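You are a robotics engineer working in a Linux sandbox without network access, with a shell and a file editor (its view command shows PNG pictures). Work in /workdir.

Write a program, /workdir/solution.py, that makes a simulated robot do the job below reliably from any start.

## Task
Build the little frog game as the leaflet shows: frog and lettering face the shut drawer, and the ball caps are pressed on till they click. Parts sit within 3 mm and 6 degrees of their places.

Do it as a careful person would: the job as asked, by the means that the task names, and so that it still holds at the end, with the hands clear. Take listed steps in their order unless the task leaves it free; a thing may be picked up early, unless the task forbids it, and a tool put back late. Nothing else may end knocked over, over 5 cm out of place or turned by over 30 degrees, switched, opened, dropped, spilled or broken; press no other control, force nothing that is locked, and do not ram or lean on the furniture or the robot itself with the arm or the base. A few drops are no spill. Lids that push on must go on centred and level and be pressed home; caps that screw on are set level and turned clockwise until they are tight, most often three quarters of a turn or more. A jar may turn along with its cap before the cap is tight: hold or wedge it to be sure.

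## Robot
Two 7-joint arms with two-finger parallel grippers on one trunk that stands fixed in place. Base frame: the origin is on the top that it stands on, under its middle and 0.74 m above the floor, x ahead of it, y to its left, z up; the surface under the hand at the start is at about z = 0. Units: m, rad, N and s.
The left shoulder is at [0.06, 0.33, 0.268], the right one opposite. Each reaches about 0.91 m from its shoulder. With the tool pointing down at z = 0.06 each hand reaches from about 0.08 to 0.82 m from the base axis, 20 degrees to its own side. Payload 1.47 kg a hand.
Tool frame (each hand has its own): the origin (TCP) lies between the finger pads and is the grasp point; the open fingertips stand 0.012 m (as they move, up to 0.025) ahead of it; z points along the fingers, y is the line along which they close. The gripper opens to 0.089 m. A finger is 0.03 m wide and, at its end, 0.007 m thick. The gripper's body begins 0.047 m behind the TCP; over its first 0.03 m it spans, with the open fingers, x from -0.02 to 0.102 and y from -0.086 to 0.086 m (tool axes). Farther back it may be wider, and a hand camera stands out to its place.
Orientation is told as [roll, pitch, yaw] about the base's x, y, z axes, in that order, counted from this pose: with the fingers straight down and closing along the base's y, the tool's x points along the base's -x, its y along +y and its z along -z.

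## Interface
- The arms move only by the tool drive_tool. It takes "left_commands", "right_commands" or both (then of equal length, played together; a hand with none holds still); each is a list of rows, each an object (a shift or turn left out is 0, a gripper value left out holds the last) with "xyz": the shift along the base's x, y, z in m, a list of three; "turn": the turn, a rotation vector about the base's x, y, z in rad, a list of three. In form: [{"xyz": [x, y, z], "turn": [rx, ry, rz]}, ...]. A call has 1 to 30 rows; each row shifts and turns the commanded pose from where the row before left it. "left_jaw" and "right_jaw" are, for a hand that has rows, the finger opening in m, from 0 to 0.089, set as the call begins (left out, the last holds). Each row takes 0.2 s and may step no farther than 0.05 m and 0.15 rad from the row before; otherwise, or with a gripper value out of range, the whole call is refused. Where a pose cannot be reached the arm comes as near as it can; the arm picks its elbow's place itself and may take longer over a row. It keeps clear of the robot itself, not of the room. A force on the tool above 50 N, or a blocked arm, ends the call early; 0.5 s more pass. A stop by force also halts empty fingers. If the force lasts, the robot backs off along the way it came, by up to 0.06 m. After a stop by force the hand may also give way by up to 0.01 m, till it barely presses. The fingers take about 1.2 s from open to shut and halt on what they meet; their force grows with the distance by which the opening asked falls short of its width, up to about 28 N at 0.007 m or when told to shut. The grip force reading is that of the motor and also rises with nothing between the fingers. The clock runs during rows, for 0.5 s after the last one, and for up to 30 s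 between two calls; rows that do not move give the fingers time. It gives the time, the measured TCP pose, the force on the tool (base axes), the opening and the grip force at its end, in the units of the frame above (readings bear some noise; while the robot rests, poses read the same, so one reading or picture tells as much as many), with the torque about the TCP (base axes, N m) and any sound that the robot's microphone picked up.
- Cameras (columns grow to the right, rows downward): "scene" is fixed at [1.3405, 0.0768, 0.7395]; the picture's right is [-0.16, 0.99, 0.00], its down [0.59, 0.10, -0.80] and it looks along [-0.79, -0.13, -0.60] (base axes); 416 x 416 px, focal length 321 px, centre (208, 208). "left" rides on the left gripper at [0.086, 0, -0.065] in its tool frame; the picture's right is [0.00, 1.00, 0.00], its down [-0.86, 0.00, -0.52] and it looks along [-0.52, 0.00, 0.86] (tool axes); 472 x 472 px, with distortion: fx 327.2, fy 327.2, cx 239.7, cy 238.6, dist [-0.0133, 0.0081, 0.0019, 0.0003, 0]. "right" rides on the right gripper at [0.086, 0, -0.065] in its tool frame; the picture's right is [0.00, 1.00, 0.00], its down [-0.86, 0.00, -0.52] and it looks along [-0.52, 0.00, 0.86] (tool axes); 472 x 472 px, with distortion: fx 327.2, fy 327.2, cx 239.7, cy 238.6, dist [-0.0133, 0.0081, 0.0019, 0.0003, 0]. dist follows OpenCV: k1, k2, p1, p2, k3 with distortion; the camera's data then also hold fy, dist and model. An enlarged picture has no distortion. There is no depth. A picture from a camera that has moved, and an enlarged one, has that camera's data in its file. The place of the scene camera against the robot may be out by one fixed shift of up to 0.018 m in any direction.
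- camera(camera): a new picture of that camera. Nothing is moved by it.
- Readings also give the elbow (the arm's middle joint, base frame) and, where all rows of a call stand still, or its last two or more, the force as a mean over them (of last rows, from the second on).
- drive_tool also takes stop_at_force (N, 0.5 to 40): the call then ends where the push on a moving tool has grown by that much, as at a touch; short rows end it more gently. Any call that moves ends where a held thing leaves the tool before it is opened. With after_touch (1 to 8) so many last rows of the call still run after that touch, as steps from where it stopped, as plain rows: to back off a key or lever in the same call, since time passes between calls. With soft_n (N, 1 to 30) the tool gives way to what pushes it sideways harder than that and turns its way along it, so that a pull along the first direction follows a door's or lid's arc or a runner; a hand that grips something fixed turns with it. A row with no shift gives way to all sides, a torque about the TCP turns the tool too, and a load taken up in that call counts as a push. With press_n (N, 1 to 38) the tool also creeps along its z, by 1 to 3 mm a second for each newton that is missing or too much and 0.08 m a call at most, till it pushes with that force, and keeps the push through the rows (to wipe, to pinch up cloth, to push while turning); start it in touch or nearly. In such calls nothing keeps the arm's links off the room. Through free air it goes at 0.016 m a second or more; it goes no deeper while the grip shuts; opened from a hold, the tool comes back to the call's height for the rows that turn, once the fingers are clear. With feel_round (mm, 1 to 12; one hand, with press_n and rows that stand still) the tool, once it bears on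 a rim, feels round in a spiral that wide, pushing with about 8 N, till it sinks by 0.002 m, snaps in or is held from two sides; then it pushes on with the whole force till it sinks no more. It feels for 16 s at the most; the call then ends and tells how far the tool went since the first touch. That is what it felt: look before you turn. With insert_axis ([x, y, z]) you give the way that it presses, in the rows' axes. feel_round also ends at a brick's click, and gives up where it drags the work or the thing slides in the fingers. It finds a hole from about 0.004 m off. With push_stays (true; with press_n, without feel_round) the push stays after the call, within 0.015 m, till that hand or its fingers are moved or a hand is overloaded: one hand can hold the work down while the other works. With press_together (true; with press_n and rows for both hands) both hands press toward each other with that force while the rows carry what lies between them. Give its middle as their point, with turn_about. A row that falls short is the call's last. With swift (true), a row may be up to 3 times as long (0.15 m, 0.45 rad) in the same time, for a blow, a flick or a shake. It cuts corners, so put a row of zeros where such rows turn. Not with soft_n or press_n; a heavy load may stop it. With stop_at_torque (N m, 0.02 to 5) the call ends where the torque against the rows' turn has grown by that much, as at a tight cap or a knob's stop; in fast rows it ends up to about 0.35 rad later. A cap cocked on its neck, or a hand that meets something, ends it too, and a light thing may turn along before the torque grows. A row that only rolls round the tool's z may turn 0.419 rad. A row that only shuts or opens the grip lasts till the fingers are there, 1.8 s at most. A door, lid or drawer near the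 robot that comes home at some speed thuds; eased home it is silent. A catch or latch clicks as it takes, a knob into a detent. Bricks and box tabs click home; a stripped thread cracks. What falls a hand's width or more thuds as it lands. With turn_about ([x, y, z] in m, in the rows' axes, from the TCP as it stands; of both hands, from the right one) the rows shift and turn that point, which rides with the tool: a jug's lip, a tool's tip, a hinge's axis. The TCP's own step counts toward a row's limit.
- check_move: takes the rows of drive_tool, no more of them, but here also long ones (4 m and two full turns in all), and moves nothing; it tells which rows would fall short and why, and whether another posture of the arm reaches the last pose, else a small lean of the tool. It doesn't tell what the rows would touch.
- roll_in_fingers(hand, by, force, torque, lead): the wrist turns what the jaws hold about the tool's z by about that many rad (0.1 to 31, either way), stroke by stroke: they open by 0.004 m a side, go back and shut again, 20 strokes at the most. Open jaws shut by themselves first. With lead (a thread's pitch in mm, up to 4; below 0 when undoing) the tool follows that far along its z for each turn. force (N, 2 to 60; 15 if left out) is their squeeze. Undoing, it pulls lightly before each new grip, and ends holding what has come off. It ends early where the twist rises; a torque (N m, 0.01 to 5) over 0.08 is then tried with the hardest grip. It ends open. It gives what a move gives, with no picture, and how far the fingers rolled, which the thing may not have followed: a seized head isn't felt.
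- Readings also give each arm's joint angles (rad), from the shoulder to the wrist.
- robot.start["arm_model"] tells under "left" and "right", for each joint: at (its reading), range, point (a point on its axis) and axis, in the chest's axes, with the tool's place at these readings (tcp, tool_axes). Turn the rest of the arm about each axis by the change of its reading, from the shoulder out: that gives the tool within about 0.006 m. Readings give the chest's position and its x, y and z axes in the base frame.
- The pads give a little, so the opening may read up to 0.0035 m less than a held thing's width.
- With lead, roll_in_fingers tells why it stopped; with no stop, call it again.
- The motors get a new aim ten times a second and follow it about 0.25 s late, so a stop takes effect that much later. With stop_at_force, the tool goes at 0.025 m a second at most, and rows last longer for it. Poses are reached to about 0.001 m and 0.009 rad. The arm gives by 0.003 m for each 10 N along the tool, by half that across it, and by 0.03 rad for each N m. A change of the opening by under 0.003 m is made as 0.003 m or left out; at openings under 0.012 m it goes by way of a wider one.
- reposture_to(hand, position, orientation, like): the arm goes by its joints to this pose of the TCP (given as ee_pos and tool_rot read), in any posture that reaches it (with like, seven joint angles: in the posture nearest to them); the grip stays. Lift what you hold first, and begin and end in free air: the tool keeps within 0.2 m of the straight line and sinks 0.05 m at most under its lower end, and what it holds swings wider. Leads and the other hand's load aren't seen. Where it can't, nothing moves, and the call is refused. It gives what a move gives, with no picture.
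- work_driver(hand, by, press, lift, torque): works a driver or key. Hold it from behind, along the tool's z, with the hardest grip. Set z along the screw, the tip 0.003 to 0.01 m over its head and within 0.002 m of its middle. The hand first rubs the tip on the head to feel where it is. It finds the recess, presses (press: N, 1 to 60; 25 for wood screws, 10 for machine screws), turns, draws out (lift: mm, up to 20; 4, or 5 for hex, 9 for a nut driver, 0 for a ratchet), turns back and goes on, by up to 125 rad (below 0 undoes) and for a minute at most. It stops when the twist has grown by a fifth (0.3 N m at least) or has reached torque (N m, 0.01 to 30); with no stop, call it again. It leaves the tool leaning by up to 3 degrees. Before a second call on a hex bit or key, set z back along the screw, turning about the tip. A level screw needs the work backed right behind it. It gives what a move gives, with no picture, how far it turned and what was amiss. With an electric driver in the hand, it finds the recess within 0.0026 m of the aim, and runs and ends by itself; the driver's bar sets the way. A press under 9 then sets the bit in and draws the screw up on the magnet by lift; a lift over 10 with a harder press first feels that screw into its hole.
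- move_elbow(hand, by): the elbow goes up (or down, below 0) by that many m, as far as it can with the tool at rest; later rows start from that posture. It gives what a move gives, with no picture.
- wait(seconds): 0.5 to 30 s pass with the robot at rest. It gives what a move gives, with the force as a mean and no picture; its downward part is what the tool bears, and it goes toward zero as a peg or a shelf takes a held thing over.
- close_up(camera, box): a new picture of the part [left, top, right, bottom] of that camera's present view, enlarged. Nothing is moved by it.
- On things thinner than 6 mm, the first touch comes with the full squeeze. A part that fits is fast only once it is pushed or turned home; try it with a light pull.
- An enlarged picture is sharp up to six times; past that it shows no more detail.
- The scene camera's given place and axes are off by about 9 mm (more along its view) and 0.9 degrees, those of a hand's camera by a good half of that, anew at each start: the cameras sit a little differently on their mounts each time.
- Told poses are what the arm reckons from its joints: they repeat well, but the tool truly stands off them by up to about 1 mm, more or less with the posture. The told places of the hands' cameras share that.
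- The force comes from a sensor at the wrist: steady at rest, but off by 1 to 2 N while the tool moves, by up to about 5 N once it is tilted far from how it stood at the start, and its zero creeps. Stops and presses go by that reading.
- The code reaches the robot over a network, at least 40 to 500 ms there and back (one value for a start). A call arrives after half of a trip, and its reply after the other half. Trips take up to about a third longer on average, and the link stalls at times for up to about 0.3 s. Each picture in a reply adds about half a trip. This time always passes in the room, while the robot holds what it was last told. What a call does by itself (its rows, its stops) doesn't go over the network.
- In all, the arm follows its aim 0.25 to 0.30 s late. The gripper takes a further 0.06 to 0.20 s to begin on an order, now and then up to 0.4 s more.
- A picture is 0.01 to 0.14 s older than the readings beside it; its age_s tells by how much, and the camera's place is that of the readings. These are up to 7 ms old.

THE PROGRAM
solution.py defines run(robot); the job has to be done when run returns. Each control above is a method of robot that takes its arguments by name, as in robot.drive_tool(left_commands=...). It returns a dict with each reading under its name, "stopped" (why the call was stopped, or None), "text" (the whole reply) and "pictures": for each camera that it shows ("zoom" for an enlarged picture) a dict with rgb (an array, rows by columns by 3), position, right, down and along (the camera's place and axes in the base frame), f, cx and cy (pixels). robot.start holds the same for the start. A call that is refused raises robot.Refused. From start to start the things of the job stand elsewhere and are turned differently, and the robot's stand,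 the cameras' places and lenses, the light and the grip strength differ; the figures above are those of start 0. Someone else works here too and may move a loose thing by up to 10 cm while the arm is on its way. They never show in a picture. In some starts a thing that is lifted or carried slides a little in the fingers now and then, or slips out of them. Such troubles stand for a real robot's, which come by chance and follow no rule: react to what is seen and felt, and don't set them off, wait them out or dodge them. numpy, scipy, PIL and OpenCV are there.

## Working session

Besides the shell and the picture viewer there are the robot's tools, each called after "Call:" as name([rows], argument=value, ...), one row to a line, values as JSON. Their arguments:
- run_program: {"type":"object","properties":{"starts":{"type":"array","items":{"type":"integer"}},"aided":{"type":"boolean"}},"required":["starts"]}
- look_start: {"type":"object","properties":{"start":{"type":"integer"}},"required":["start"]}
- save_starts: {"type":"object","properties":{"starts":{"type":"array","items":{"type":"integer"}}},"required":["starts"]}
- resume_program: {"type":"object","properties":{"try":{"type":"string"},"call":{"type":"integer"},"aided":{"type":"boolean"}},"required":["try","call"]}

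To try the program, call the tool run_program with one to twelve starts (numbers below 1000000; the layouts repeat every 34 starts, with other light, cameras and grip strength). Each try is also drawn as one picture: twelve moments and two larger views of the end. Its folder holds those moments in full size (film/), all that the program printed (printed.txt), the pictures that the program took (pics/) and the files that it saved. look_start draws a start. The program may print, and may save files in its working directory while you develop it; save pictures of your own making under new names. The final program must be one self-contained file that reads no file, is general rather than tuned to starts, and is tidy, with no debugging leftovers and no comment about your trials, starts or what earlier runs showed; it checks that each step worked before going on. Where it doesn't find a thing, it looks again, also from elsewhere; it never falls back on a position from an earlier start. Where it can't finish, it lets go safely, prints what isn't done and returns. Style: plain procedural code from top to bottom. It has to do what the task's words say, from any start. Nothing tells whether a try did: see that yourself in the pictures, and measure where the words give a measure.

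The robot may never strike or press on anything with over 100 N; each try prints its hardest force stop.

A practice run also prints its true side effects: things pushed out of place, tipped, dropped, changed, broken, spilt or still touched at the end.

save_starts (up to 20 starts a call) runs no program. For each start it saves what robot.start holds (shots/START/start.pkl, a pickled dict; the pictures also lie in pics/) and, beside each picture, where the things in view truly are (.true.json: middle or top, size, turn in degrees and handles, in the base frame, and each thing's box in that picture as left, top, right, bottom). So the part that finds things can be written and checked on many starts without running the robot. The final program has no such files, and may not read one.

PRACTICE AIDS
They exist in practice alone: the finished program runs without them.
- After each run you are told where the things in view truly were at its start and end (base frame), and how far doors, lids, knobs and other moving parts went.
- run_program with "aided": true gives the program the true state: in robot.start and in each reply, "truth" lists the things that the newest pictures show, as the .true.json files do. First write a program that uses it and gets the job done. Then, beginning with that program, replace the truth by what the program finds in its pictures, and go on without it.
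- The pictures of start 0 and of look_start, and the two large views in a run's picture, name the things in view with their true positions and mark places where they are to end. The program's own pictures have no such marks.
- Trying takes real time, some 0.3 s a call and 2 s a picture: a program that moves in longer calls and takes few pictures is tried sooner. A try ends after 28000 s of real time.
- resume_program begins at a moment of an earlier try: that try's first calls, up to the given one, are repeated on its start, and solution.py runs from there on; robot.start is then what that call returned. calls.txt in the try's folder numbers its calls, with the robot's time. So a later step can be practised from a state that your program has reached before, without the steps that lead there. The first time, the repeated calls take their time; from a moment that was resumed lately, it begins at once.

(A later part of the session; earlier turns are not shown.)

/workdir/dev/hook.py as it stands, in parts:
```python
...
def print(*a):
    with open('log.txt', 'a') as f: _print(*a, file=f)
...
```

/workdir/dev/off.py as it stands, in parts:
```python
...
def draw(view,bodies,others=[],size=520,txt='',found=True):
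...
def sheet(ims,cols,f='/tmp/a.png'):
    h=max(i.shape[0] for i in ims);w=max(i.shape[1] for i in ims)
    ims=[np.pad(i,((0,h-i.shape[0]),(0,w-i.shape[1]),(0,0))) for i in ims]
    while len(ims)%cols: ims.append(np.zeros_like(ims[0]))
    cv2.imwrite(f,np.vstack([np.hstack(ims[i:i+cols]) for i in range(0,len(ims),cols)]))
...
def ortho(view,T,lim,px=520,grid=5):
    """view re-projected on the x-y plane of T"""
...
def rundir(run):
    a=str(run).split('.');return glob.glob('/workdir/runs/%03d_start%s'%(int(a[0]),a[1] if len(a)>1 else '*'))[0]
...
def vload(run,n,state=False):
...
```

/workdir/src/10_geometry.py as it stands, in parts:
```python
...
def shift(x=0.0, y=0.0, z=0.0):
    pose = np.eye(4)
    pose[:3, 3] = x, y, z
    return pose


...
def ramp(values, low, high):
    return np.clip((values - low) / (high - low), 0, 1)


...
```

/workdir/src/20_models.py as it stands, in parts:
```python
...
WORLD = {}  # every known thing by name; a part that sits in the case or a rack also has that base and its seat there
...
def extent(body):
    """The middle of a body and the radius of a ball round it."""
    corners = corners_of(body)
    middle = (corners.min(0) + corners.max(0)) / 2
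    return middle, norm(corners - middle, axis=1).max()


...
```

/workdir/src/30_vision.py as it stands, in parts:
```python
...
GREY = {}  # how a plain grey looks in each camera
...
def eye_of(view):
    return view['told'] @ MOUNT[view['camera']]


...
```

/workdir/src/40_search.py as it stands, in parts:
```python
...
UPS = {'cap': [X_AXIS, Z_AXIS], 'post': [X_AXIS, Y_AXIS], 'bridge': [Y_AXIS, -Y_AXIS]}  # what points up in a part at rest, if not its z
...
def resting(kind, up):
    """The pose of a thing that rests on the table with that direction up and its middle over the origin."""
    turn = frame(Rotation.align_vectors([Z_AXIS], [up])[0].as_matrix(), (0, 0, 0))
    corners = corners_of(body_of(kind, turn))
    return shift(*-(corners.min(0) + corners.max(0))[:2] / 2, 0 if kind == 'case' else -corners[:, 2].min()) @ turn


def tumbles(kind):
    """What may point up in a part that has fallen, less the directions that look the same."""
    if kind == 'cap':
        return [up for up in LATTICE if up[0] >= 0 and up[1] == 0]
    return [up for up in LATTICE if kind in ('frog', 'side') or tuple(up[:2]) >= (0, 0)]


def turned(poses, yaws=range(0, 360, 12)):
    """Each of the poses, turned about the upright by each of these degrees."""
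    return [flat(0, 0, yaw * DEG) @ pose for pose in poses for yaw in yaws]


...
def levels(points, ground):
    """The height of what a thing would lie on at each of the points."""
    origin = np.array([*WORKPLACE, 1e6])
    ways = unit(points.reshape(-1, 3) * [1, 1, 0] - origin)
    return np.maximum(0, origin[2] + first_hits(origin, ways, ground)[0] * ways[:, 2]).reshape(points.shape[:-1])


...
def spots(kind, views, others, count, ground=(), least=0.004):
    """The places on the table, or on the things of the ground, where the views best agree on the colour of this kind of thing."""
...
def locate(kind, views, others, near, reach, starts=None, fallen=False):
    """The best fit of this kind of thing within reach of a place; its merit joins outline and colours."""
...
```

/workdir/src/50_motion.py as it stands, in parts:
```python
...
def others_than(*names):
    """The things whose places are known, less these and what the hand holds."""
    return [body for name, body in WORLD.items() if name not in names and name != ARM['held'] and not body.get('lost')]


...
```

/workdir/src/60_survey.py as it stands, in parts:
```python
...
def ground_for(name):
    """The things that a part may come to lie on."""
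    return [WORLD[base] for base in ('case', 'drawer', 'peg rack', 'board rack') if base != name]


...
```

```bash
cd /workdir && for d in runs/038_start20[789] runs/038_start21*; do echo "## $d"; grep -E "DROP |TRUTH|AGAIN found|GAVE|examined|fallen_" $d/log.txt | grep -v "board rack" | awk '/examined/{n++; if(n>3) next} /DROP /{n=0} /TRUTH/{t++; if(t%2) next} {print}' ; done | cut -c1-160 | tail -n +5; ls runs/038_start200 | grep -v "^v_"; ls runs/038_start200/film
```

```text
  * AGAIN examined [230.   0.  57.] 0.88 0.98
  * AGAIN found back [256.9  21.9  28.5  94.8 -13.5 -28.1] moved [ 30.3 -66.2]
  * TRUTH back ['[227. -37.  23.] yaw 154.0 tilt 93']
=== STATE fallen_back call 279
  * GAVE UP side 1 the hand could not get at the side 1 [(array([170., 106.,  53.]), 135.0, 7), (array([212., 148.,  53.]), 135.0, 7)]
  * AGAIN examined [160.  140.   58.1] 0.84 0.96
  * AGAIN found side 2 [174.7 111.2   4.3  -3.6  -8.3 134.8] moved [-33.9 -34.5]
  * DROP side 2 15 22 [421.  122.8 362.7]
  * AGAIN examined [230. 200.  35.] 0.88 0.93
  * AGAIN found side 2 [173.1 220.7  27.  -88.1  46.1 -45. ] moved [-320.1  145.5]
  * TRUTH side 2 ['[205. 142.  53.] yaw 135.0 tilt 7', '[214. 246.  21.] yaw -57.0 tilt 95']
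=== STATE fallen_side2 call 853
## runs/038_start208
  * DROP back 15 15 [310.9 -29.7 296.5]
  * AGAIN examined [260. -40.  35.] 0.7 0.78
  * AGAIN found back [309.3 -29.9  58.2   0.1   0.2  74. ] moved [-1.1  0.1]
  * TRUTH back ['[310. -29. 124.] yaw 74.0 tilt 0']
=== STATE fallen_back call 217
  * DROP side 1 15 16 [ 355.2 -156.8  261.4]
  * AGAIN examined [ 340.  -150.    92.8] 0.73 0.73
  * AGAIN found side 1 [ 368.3 -172.    61.7    1.8   15.4  167.6] moved [ -6.1 -10.4]
  * TRUTH side 1 ['[ 375. -160.  107.] yaw 164.0 tilt 0', '[209. 145.  53.] yaw 135.0 tilt 0']
=== STATE fallen_side1 call 249
  * DROP side 2 4 12 [193.6 158.  242.2]
  * AGAIN examined [250.  230.   50.9] 0.95 0.98
  * AGAIN found side 2 [248.3 191.1  18.8  18.7 116.6 117.9] moved [-16.   58.5]
  * TRUTH side 2 ['[ 375. -160.  107.] yaw 164.0 tilt 0', '[265. 238.  19.] yaw 161.0 tilt 90']
=== STATE fallen_side2 call 275
## runs/038_start209
  * AGAIN found case [460.6  17.6  -0.    0.    0.  131.4] moved [18.9 81.7]
  * DROP back 10 13 [307.3 -78.1 332.1]
  * AGAIN examined [ 330.  -130.    93.1] 0.76 0.81
  * AGAIN found back [ 319.6 -105.8   58.1   -4.3  -11.2  137.8] moved [-17.2  39.9]
  * TRUTH back ['[ 313. -113.  123.] yaw 138.0 tilt 9']
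=== STATE fallen_back call 252
  * DROP side 1 42 65 [395.2 -25.3 280.1]
  * AGAIN examined [360.  -10.   92.9] 0.79 0.83
  * AGAIN found side 1 [385.4 -22.9  59.1   0.2   0.2 -35.4] moved [-3.6  3.1]
  * TRUTH side 1 ['[209. 145.  53.] yaw 135.0 tilt 0', '[386. -22. 107.] yaw -36.0 tilt 0']
=== STATE fallen_side1 call 284
  * DROP side 2 8 22 [232.4 115.9 281. ]
  * AGAIN examined [240.   70.   57.7] 0.94 0.97
  * AGAIN found side 2 [ 253.6  101.5   27.8  -24.8 -113.5  113.4] moved [-14.4  10.3]
  * TRUTH side 2 ['[234.  59.  27.] yaw 155.0 tilt 90', '[386. -22. 107.] yaw -36.0 tilt 0']
=== STATE fallen_side2 call 314
## runs/038_start210
  * AGAIN examined [ 255.  -150.    14.4] 0.95 0.97
  * AGAIN found wheel [ 254.6 -150.8   13.9    0.2   -0.   143.3] moved [-30.2  41.7]
  * AGAIN examined [ 235.  -240.    14.4] 0.95 0.95
  * AGAIN found wheel [ 234.5 -240.8   13.7    0.    -0.   143.4] moved [-20.6 -89.7]
  * DROP back 5 13 [157.2  63.1 331.8]
  * AGAIN examined [170. -20.  35.] 0.91 0.92
  * AGAIN found back [ 181.7  -80.1   17.6   37.6 -108.4 -117. ] moved [-40.9 -92.5]
  * TRUTH back ['[148. -23.  21.] yaw -150.0 tilt 88']
=== STATE fallen_back call 280
  * DROP side 1 33 68 [332.9  20.6 279.9]
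  * AGAIN examined [330.  50.  35.] 0.91 0.97
  * AGAIN found side 1 [305.6   9.9  59.3 -73.7  -5.2 -16.6] moved [-18.6   0.6]
  * TRUTH side 1 ['[209. 145.  53.] yaw 135.0 tilt 0', '[309.  57.  73.] yaw -10.0 tilt 75']
=== STATE fallen_side1 call 309
  * DROP side 2 13 20 [271.3  65.4 280.2]
  * TRUTH side 2 ['[251.  14.  58.] yaw -178.0 tilt 96', '[304.  54.  72.] yaw -10.0 tilt 76']
=== STATE fallen_side2 call 361
## runs/038_start211
  * DROP cap 1 1 21 [ 559.6 -400.7   85.8]
  * AGAIN examined [ 555.  -355.    12.5] 0.96 0.97
  * AGAIN found cap 1 [ 554.7 -337.4   12.5   69.   -69.4   67.5] moved [ 9.9 81. ]
  * TRUTH cap 1 ['[ 554. -353.   13.] yaw 179.0 tilt 90', '[ 808. -377.   13.] yaw -138.0 tilt 90']
=== STATE fallen_cap1 call 326
  * DROP cap 2 9 33 [ 672.9 -167.6  153.4]
  * AGAIN examined [ 580.  -280.    12.5] 0.97 0.98
  * AGAIN found cap 2 [ 571.  -296.2   12.6  -92.   -50.9  -89.1] moved [ -59.5 -191.1]
  * TRUTH cap 2 ['[ 554. -353.   13.] yaw 179.0 tilt 90', '[ 580. -279.   13.] yaw 150.0 tilt 90']
=== STATE fallen_cap2 call 352
calls.txt
film
film.png
log.txt
pics
printed.txt
s_again195.pkl
s_again226.pkl
s_again255.pkl
s_back.pkl
s_bridge1.pkl
s_bridge2.pkl
s_cap1.pkl
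s_cap2.pkl
s_drawer.pkl
s_fallen_back.pkl
s_fallen_side1.pkl
s_fallen_side2.pkl
s_frog.pkl
s_post1.pkl
s_post2.pkl
s_side1.pkl
s_side2.pkl
s_wheel.pkl
solution.py
00_0s.png
01_28s.png
02_67s.png
03_105s.png
04_141s.png
05_189s.png
06_248s.png
07_322s.png
08_406s.png
09_481s.png
10_599s.png
11_730s.png
```

```bash
cd /workdir && cat > /tmp/s.py <<'E'
exec(open('/workdir/dev/off.py').read())
import re
ims=[]
for d in sorted(glob.glob('runs/038_*')):
    L=open(d+'/log.txt').read().split('\n');run='38.'+d.split('start')[1];last=None
    for l in L:
        m=re.match(r'\s+#\d+ view (\d+) scene',l)
        if m: last=int(m.group(1))
        m=re.match(r'=== STATE fallen_(\S+)',l)
        if m and not m.group(1).startswith('cap'):
            v=vload(run,last-2,True);im=draw(v,[],size=370,txt=run+' '+m.group(1));ims.append(im)
sheet(ims,5);print(len(ims))
E
python /tmp/s.py
```

```text
20
```

View /tmp/a.png

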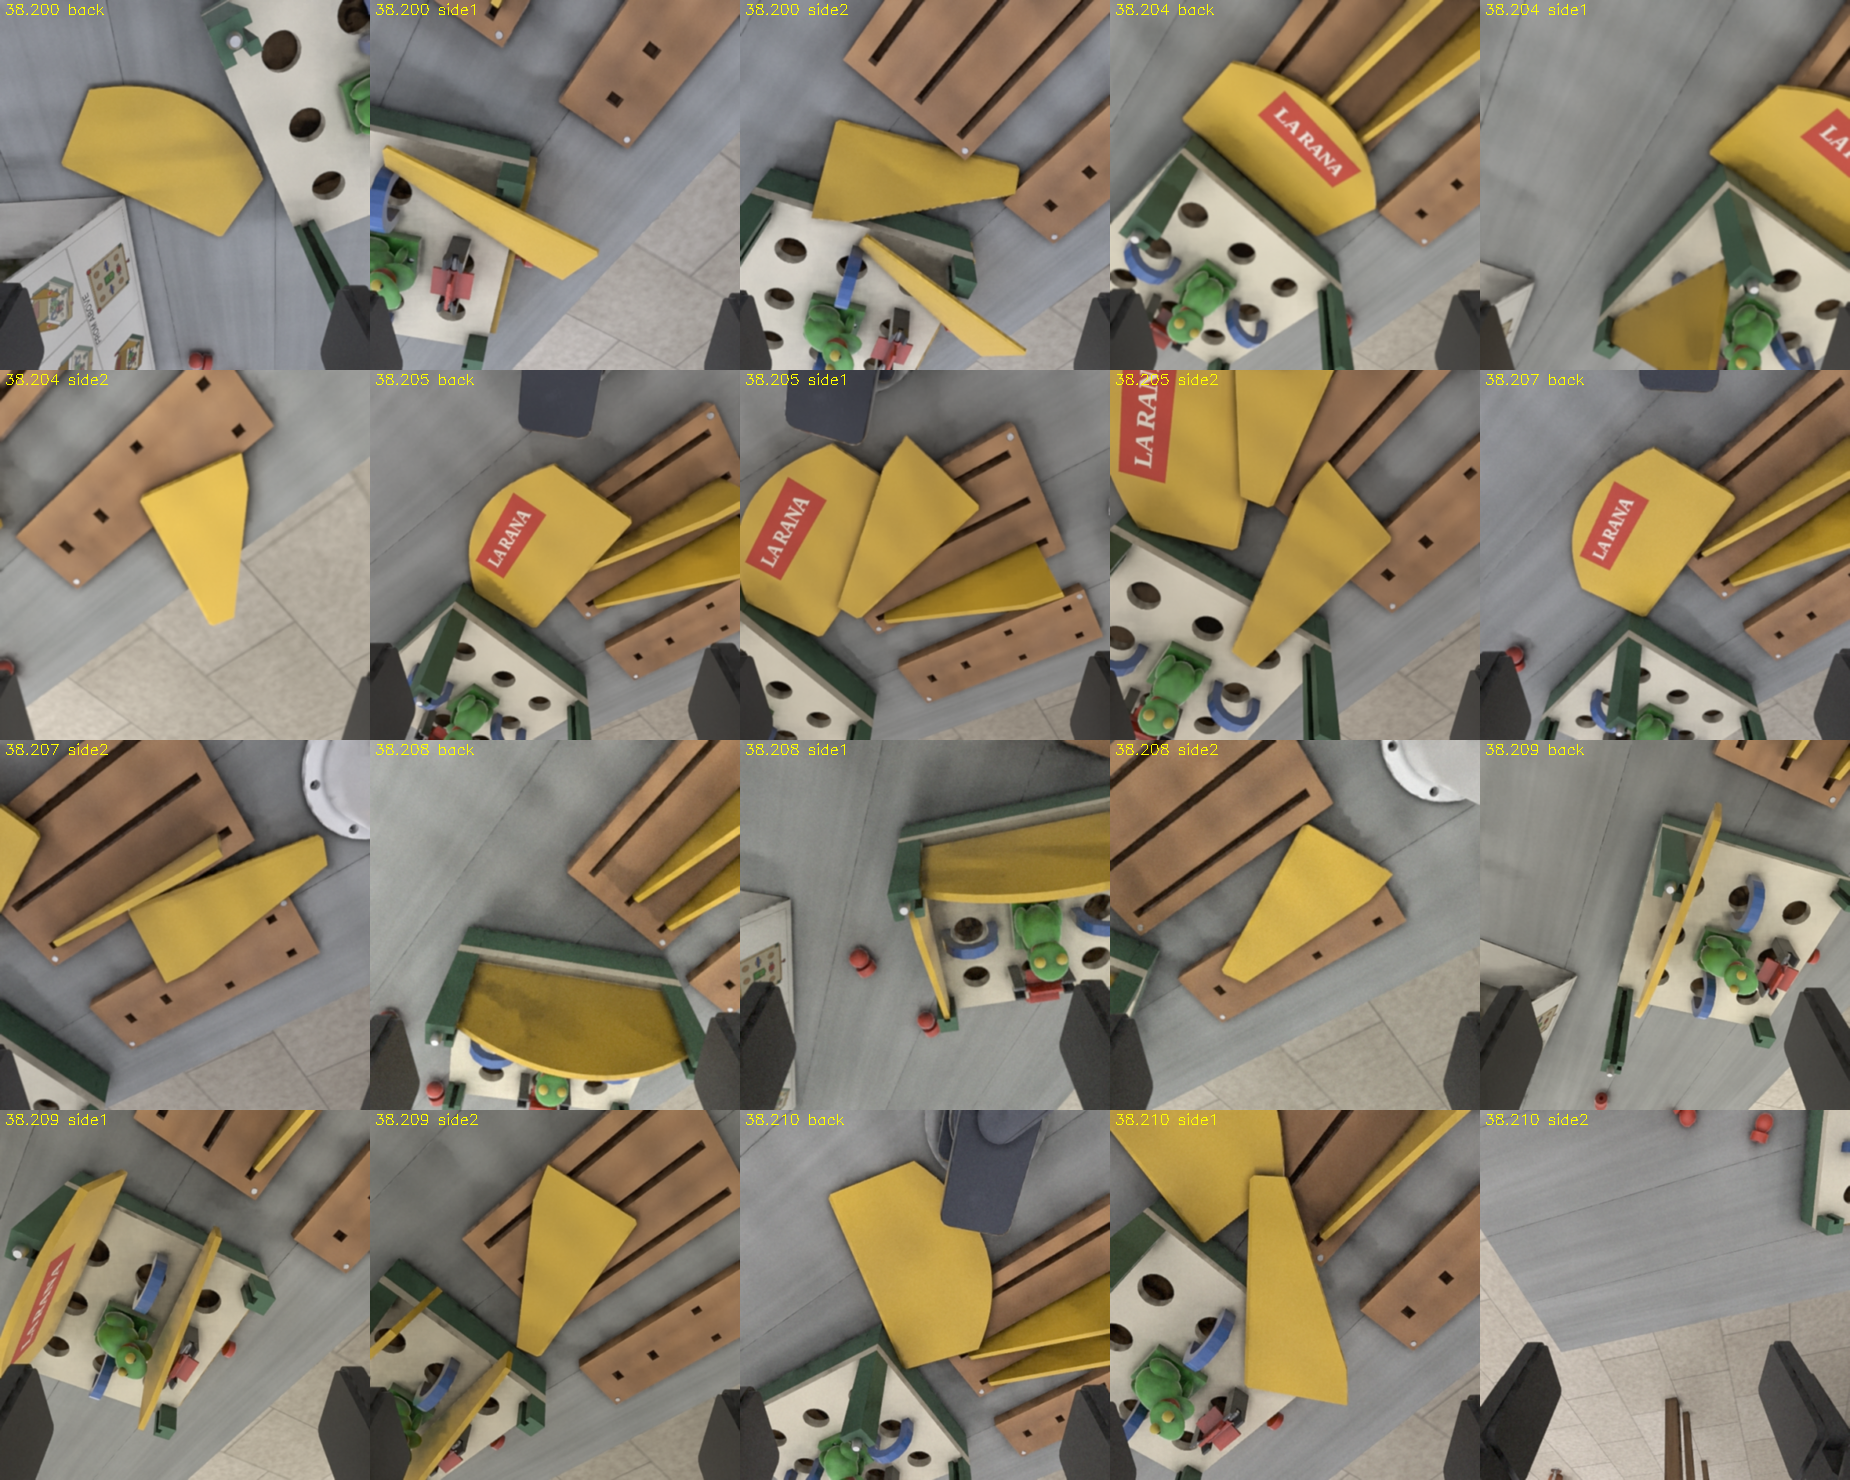

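```bash
cd /workdir
cat > /tmp/s.py <<'E'
exec(open('/workdir/dev/off.py').read())
import re
L=open(rundir('38.200')+'/log.txt').read().split('\n');last=None
for l in L:
    m=re.match(r'\s+#\d+ view (\d+) scene',l)
    if m: last=int(m.group(1))
    if 'STATE fallen_side2' in l: break
ims=[]
for n in range(last-6,last-4):
    v=vload('38.200',n,True)
    if v['camera']=='right': ims.append(ortho(v,WORLD['board rack']['pose']@shift(z=22),(-125,125,-75,75),760,10))
for n in (80,81):
    v=vload('36.61',n,True);lg=(np.log(v['rgb']+4)-GREY['right']).max(2)
    im=cv2.applyColorMap((255*ramp(-lg,-.2,1.4)).astype(np.uint8),cv2.COLORMAP_TURBO);m=cv2.cvtColor((255*v['masks']['black']).astype(np.uint8),cv2.COLOR_GRAY2BGR)
    ims.append(cv2.resize(np.hstack([im,m]),(760,380)))
    s=v['size'];print(s,(-lg[int(s*.45),int(s*.2):int(s*.8):8]).round(2))
sheet(ims,2)
E
python /tmp/s.py
```

```text
472 [ 0.35  0.36  0.34  0.32  0.3   0.26  0.24  0.27  0.27  0.28  0.31  0.37  0.42  0.53  0.57  0.57  1.02  1.    1.05  1.09  1.03  1.11  1.13  1.12  1.13  1.12  1.11  1.03
  1.09  0.82  0.74  0.71  0.05 -0.39 -0.39 -0.4 ]
472 [1.01 1.   0.99 0.91 0.98 0.93 0.89 0.84 0.87 0.9  0.89 1.2  1.13 1.08 1.05 1.39 1.29 0.72 0.76 0.73 0.84 0.75 0.58 0.43 0.33 0.29 0.28 0.24 0.19 0.18 0.17 0.15 0.11
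 0.12 0.17 0.04]
```

View /tmp/a.png

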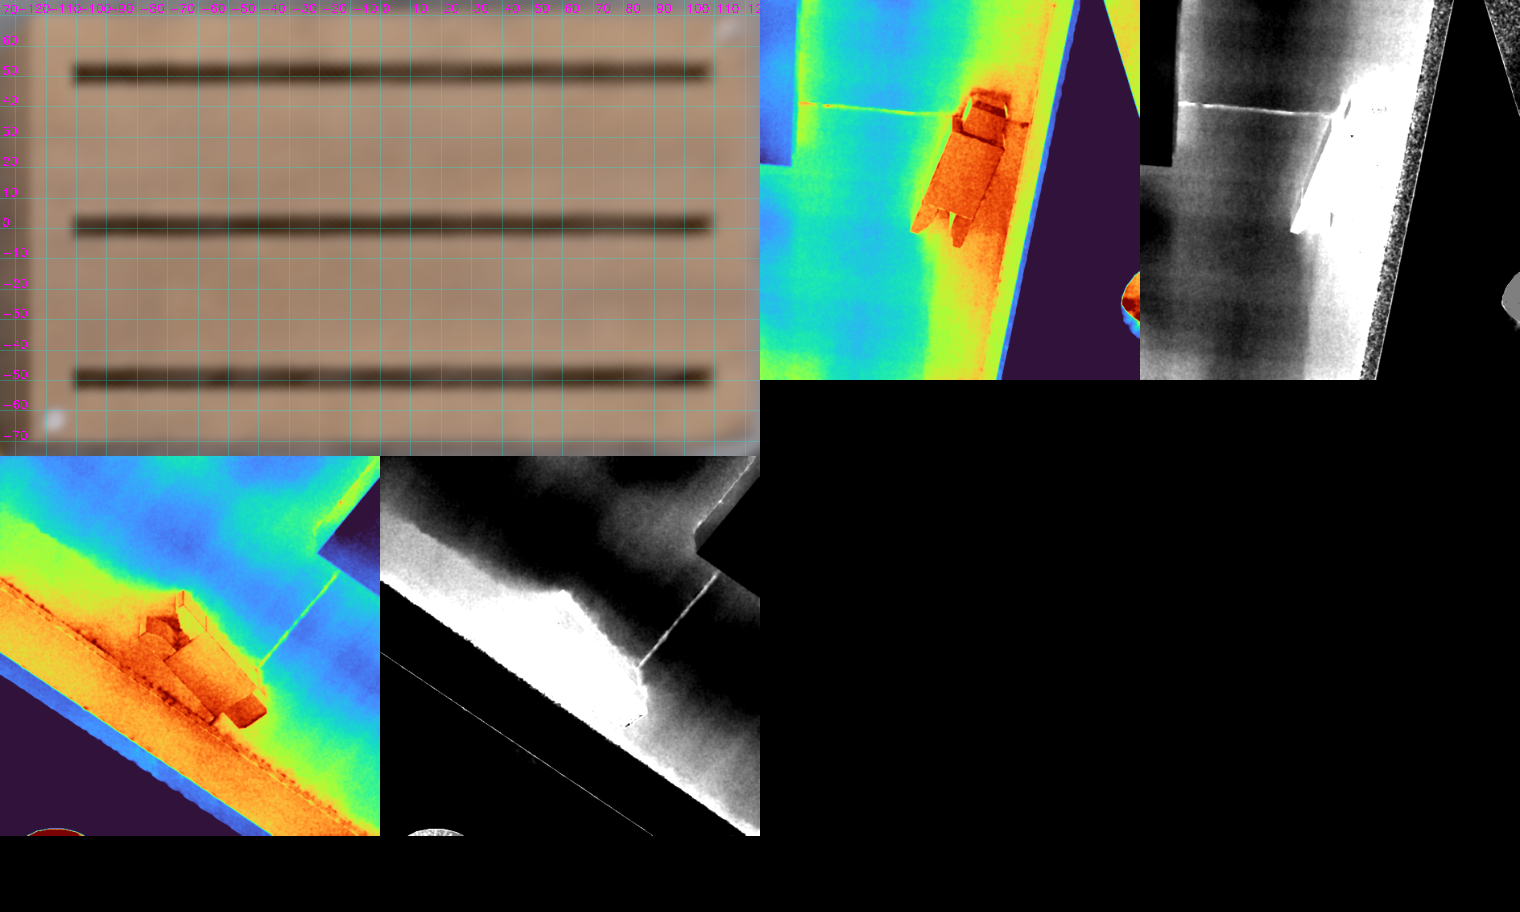

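```bash
cd /workdir && cat > /tmp/s.py <<'E'
exec(open('/workdir/dev/off.py').read())
def stand_out(view, win=60, lo=-0.05, span=0.35):
    light = np.log(view['rgb'].max(2) + 4)
    eye = eye_of(view)
    cells = int(np.clip(view['size'] / view['f'] * eye[2, 3] / max(0.3, -eye[2, 2]) / win * 11, 11, 200))
    around = ndimage.median_filter(cv2.resize(light, (cells, cells), interpolation=cv2.INTER_AREA), 11, mode='reflect')
    darker = cv2.resize(cv2.GaussianBlur(around,(0,0),1.5), light.shape, interpolation=cv2.INTER_CUBIC) - light
    return dict(view, masks=dict(view['masks'], black=view['masks']['black'] * np.maximum(0, (darker - lo) / span)))
sets={'right':([79,80,81,82],(390,70,6)),'f1':([73,74,75,76],(290,45,6)),'f2':([84,85,86,87],(345,20,6)),'f3':([90,91,92,89],(445,105,6)),'f4':([94,95,96,97],(580,-100,6)),'f5':([104,105,106],(15,55,6))}
ims=[]
for win,lo,span in ((60,-.05,.35),(60,0.05,.35),(90,0.1,.4)):
  print(win,lo,span)
  for k,(ns,spot) in sets.items():
    vs=[stand_out(vload('36.61',n,True),win,lo,span) for n in ns];spot=np.array(spot,float);name='post 1';kind='post'
    rests=[shift(z=levels(spot, ground_for(name)))@resting(kind,up) for up in UPS.get(kind,[])+tumbles(kind)]
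    b=locate(kind,vs,others_than(name),spot,25,turned(rests,range(0,360,15)),fallen=True)
    print(' ',k,round(b['merit'],2),round(b['score'],2),extent(b)[0],b['pose'][:3,2])
    if k=='right':
        for v in vs[1:3]: ims+=[draw(v,[b],others_than(name),380),cv2.resize(cv2.cvtColor((255*ramp(v['masks']['black'],.5,.85)).astype(np.uint8),cv2.COLOR_GRAY2BGR),(380,380))]
  vs=[stand_out(vload('36.61',n,True),win,lo,span) for n in (71,72,77,78,83)]
  for m in (2,4,5): print('  spots',[s[:2].tolist() for s in spots('post',vs[:m],others_than(name),5,ground_for(name),0.05)])
sheet(ims,4)
E
time python /tmp/s.py
```

```text
60 -0.05 0.35
  right 0.59 0.41 [412.74  74.61  16.84] [ 0.55 -0.36 -0.75]
  f1 0.0 0.0 [0. 0. 6.] [-1.  0.  0.]
  f2 0.7 0.73 [355.54   8.15  14.16] [-0.74 -0.35  0.57]
  f3 0.58 0.42 [421.44  82.64  19.75] [ 0.73 -0.16 -0.67]
  f4 0.68 0.65 [569.78 -97.09   7.64] [-0.74 -0.67  0.08]
  f5 0.64 0.62 [14.06 45.99 18.7 ] [-0.81  0.47  0.36]
  spots [[290.0, 50.0], [380.0, 125.0], [575.0, 50.0], [530.0, -145.0], [580.0, -100.0]]
  spots [[385.0, 65.0], [290.0, 50.0], [580.0, -100.0], [530.0, -145.0], [380.0, 125.0]]
  spots [[385.0, 70.0], [580.0, -100.0], [290.0, 50.0], [530.0, -145.0], [380.0, 125.0]]
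60 0.05 0.35
  right 0.58 0.39 [405.76  73.    20.09] [-0.46 -0.56  0.69]
  f1 0.0 0.0 [0. 0. 6.] [-1.  0.  0.]
  f2 0.69 0.72 [354.36   6.    19.14] [ 0.78  0.49 -0.38]
  f3 0.56 0.44 [423.5   81.37  15.21] [ 0.74 -0.19 -0.64]
  f4 0.69 0.7 [569.04 -98.07   8.73] [-0.71 -0.68  0.19]
  f5 0.58 0.68 [24.87 34.   11.31] [-0.75  0.66  0.07]
  spots [[380.0, 125.0], [-150.0, 325.0], [530.0, -145.0], [580.0, -100.0], [290.0, 50.0]]
  spots [[580.0, -100.0], [530.0, -145.0], [-150.0, 325.0], [390.0, 60.0], [380.0, 125.0]]
  spots [[580.0, -100.0], [530.0, -145.0], [385.0, 70.0], [-150.0, 325.0], [380.0, 130.0]]
90 0.1 0.4
  right 0.62 0.44 [399.7   77.93  24.15] [-0.67 -0.25  0.7 ]
  f1 0.0 0.0 [0. 0. 6.] [-1.  0.  0.]
  f2 0.66 0.7 [355.74   7.88  17.02] [-0.74 -0.34  0.57]
  f3 0.56 0.42 [419.6   81.73  19.01] [ 0.53 -0.35 -0.77]
  f4 0.62 0.58 [ 564.79 -103.37    6.14] [ 0.52  0.78 -0.34]
  f5 0.58 0.63 [24.89 34.53 12.41] [ 0.69 -0.67 -0.26]
  spots [[530.0, -145.0], [580.0, -100.0], [380.0, 125.0], [-150.0, 325.0], [290.0, 50.0]]
  spots [[390.0, 65.0], [580.0, -100.0], [530.0, -145.0], [340.0, 5.0], [-150.0, 325.0]]
  spots [[390.0, 65.0], [580.0, -100.0], [530.0, -145.0], [340.0, 5.0], [-150.0, 325.0]]
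real	0m38.852s
user	0m39.907s
sys	0m0.616s
```

View /tmp/a.png

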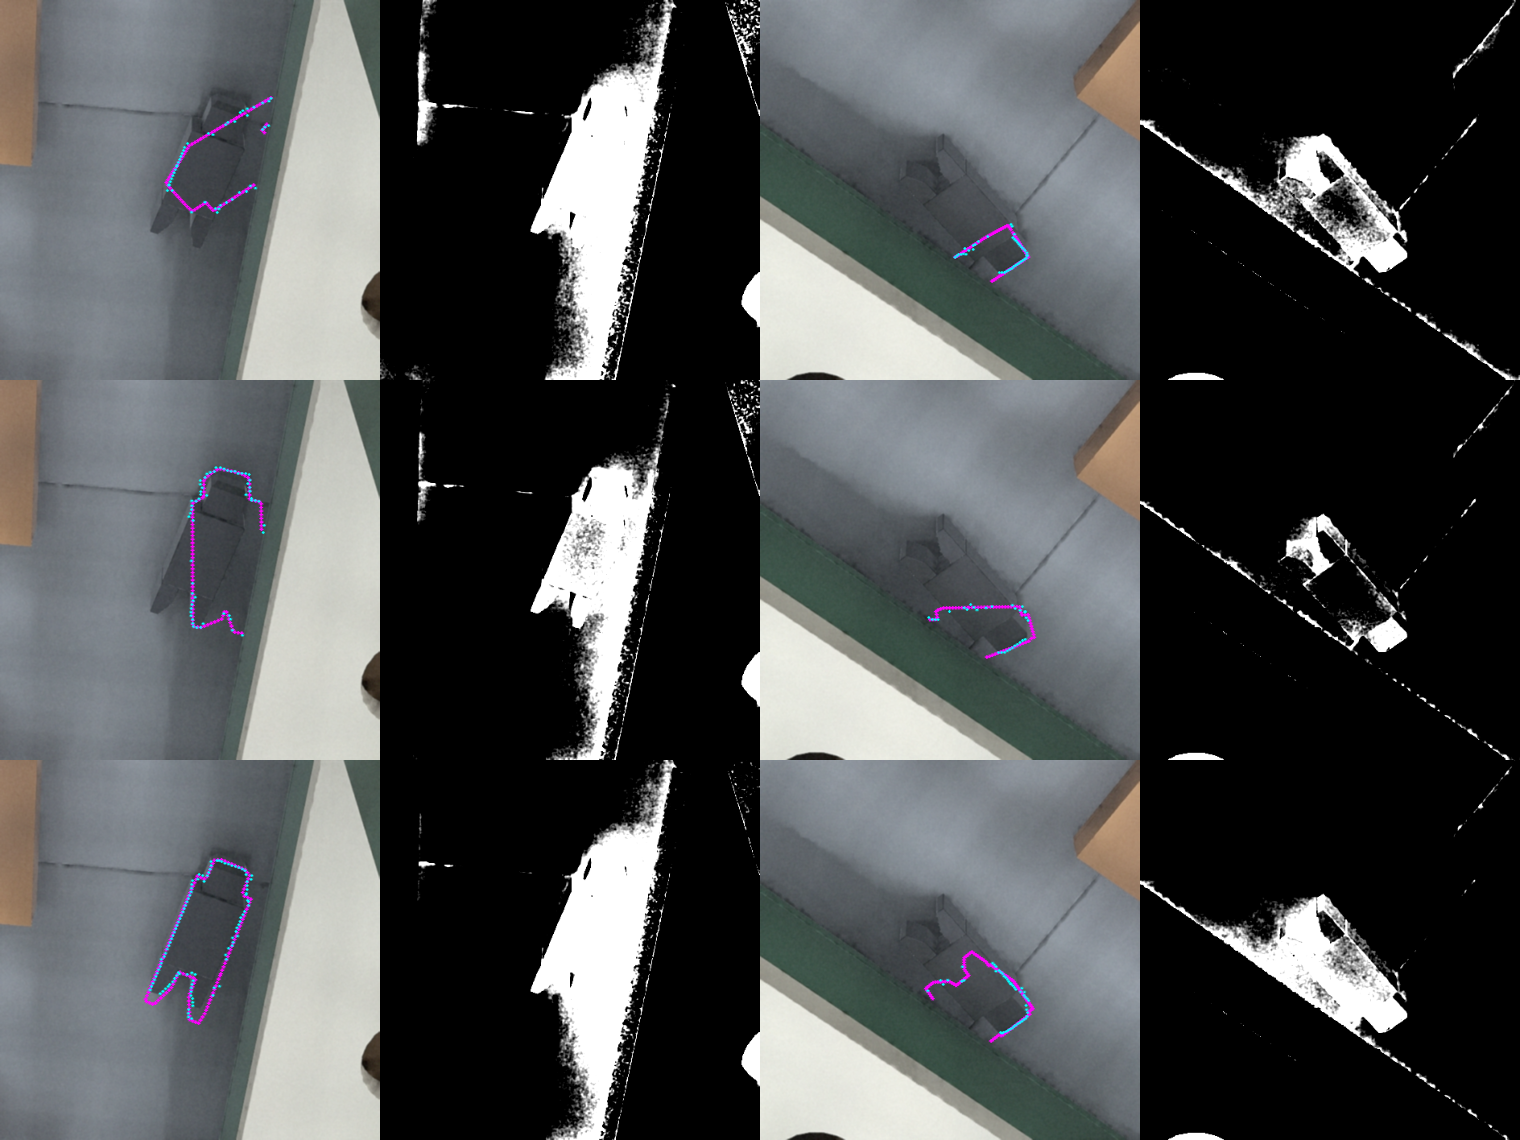

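```bash
cd /workdir && cat > /tmp/s.py <<'E'
exec(open('/workdir/dev/off.py').read())
def stand_out(view, win=60, lo=-0.05, span=0.35):
    light = np.log(view['rgb'].max(2) + 4)
    eye = eye_of(view)
    cells = int(np.clip(view['size'] / view['f'] * eye[2, 3] / max(0.3, -eye[2, 2]) / win * 11, 11, 200))
    around = ndimage.median_filter(cv2.resize(light, (cells, cells), interpolation=cv2.INTER_AREA), 11, mode='reflect')
    darker = cv2.resize(cv2.GaussianBlur(around,(0,0),1.5), light.shape, interpolation=cv2.INTER_CUBIC) - light
    return dict(view, masks=dict(view['masks'], black=cv2.GaussianBlur(view['masks']['black'],(0,0),1.5) * np.maximum(0, (darker - lo) / span)))
def plain(view, lo, hi):
    light = (np.log(view['rgb'] + 4)-GREY[view['camera']]).max(2)
    return dict(view, masks=dict(view['masks'], black=view['masks']['black'] * np.maximum(0.5, (-light - lo) / (hi-lo))))
sets={'right':([79,80,81,82],(390,70,6)),'f2':([84,85,86,87],(345,20,6)),'f3':([90,91,92,89],(445,105,6)),'f4':([94,95,96,97],(580,-100,6)),'f5':([104,105,106],(15,55,6))}
ims=[]
for fn,a in ((stand_out,(60,-.25,.7)),(stand_out,(90,-.2,.7)),(plain,(0.4,1.1))):
  print(fn.__name__,a)
  for k,(ns,spot) in sets.items():
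    vs=[fn(vload('36.61',n,True),*a) for n in ns];spot=np.array(spot,float);name='post 1';kind='post'
    for fallen in (False,True):
      rests=[shift(z=levels(spot, ground_for(name)))@resting(kind,up) for up in (tumbles(kind) if fallen else UPS[kind])]
      b=locate(kind,vs,others_than(name),spot,25,turned(rests,range(0,360,15)),fallen=fallen)
      print(' ',k,fallen,round(b['merit'],2),round(b['score'],2),sum(m['total'] for m in b.get('matches',[])),extent(b)[0],b['pose'][:3,2])
      if k=='right':
        for v in vs[1:3]: ims+=[draw(v,[b],others_than(name),300)]
sheet(ims,4)
E
time python /tmp/s.py
```

```text
stand_out (60, -0.25, 0.7)
  right False 0.49 0.29 223 [400.68  68.05   5.97] [-0.69 -0.72  0.  ]
  right True 0.69 0.68 328 [396.54  72.36   6.31] [-0.87 -0.49 -0.01]
  f2 False 0.47 0.41 100 [344.09  -3.87   9.04] [-0.74 -0.67  0.  ]
  f2 True 0.53 0.43 87 [346.02   0.61  14.  ] [-0.57 -0.73 -0.38]
  f3 False 0.49 0.32 111 [429.07  78.77   8.98] [ 0.95 -0.32  0.  ]
  f3 True 0.5 0.32 211 [418.34  84.5   22.29] [ 0.28 -0.06 -0.96]
  f4 False 0.53 0.4 126 [ 564.84 -102.89    8.95] [ 0.72  0.69 -0.  ]
  f4 True 0.57 0.63 68 [ 563.46 -101.08    7.34] [ 0.59  0.78 -0.22]
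  f5 False 0.53 0.45 89 [13.84 36.56  6.  ] [ 0.86 -0.51 -0.  ]
  f5 True 0.55 0.51 102 [14.75 42.33 13.78] [-0.85  0.52  0.12]
stand_out (90, -0.2, 0.7)
  right False 0.54 0.29 226 [400.66  68.17   5.98] [-0.69 -0.73  0.  ]
  right True 0.65 0.53 323 [396.09  72.65   6.88] [-0.88 -0.48 -0.02]
  f2 False 0.39 0.2 54 [345.41   4.23   9.  ] [-0.64 -0.77  0.  ]
  f2 True 0.52 0.38 99 [362.27  19.05  18.69] [ 0.73  0.33 -0.6 ]
  f3 False 0.49 0.29 108 [429.26  78.92   8.95] [ 0.95 -0.32  0.  ]
  f3 True 0.51 0.28 142 [423.44  82.28  20.13] [ 0.81 -0.17 -0.56]
  f4 False 0.53 0.38 126 [ 564.85 -102.9     8.95] [ 0.72  0.69 -0.  ]
  f4 True 0.55 0.58 69 [ 563.18 -101.2     6.34] [ 0.56  0.78 -0.29]
  f5 False 0.55 0.48 97 [14.96 40.18  9.01] [-0.94  0.33 -0.  ]
  f5 True 0.56 0.5 112 [13.05 45.46 16.13] [-0.87  0.43  0.25]
plain (0.4, 1.1)
  right False 0.56 0.31 223 [400.69  68.07   5.97] [-0.69 -0.73  0.  ]
  right True 0.54 0.29 212 [400.24  68.     2.88] [-0.69 -0.71 -0.09]
  f2 False 0.28 0.32 26 [372.59  17.88   9.01] [-0.55 -0.84 -0.  ]
  f2 True 0.28 0.19 79 [374.61  39.82   9.71] [ 0.68  0.73 -0.06]
  f3 False 0.43 0.19 153 [420.63  80.48   6.02] [ 1.   -0.02 -0.  ]
  f3 True 0.54 0.38 128 [422.7   78.36   8.45] [ 0.77 -0.08  0.63]
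  f4 False 0.51 0.78 36 [564.7  -94.81   6.  ] [ 0.73  0.68 -0.  ]
  f4 True 0.0 0.0 0 [ 0.  0. 25.] [0. 0. 1.]
  f5 False 0.44 0.42 73 [26.76 34.83  9.  ] [-0.85  0.53 -0.  ]
  f5 True 0.46 0.46 88 [21.36 39.32 19.38] [ 0.53 -0.17  0.83]
real	0m42.799s
user	0m41.369s
sys	0m0.624s
```

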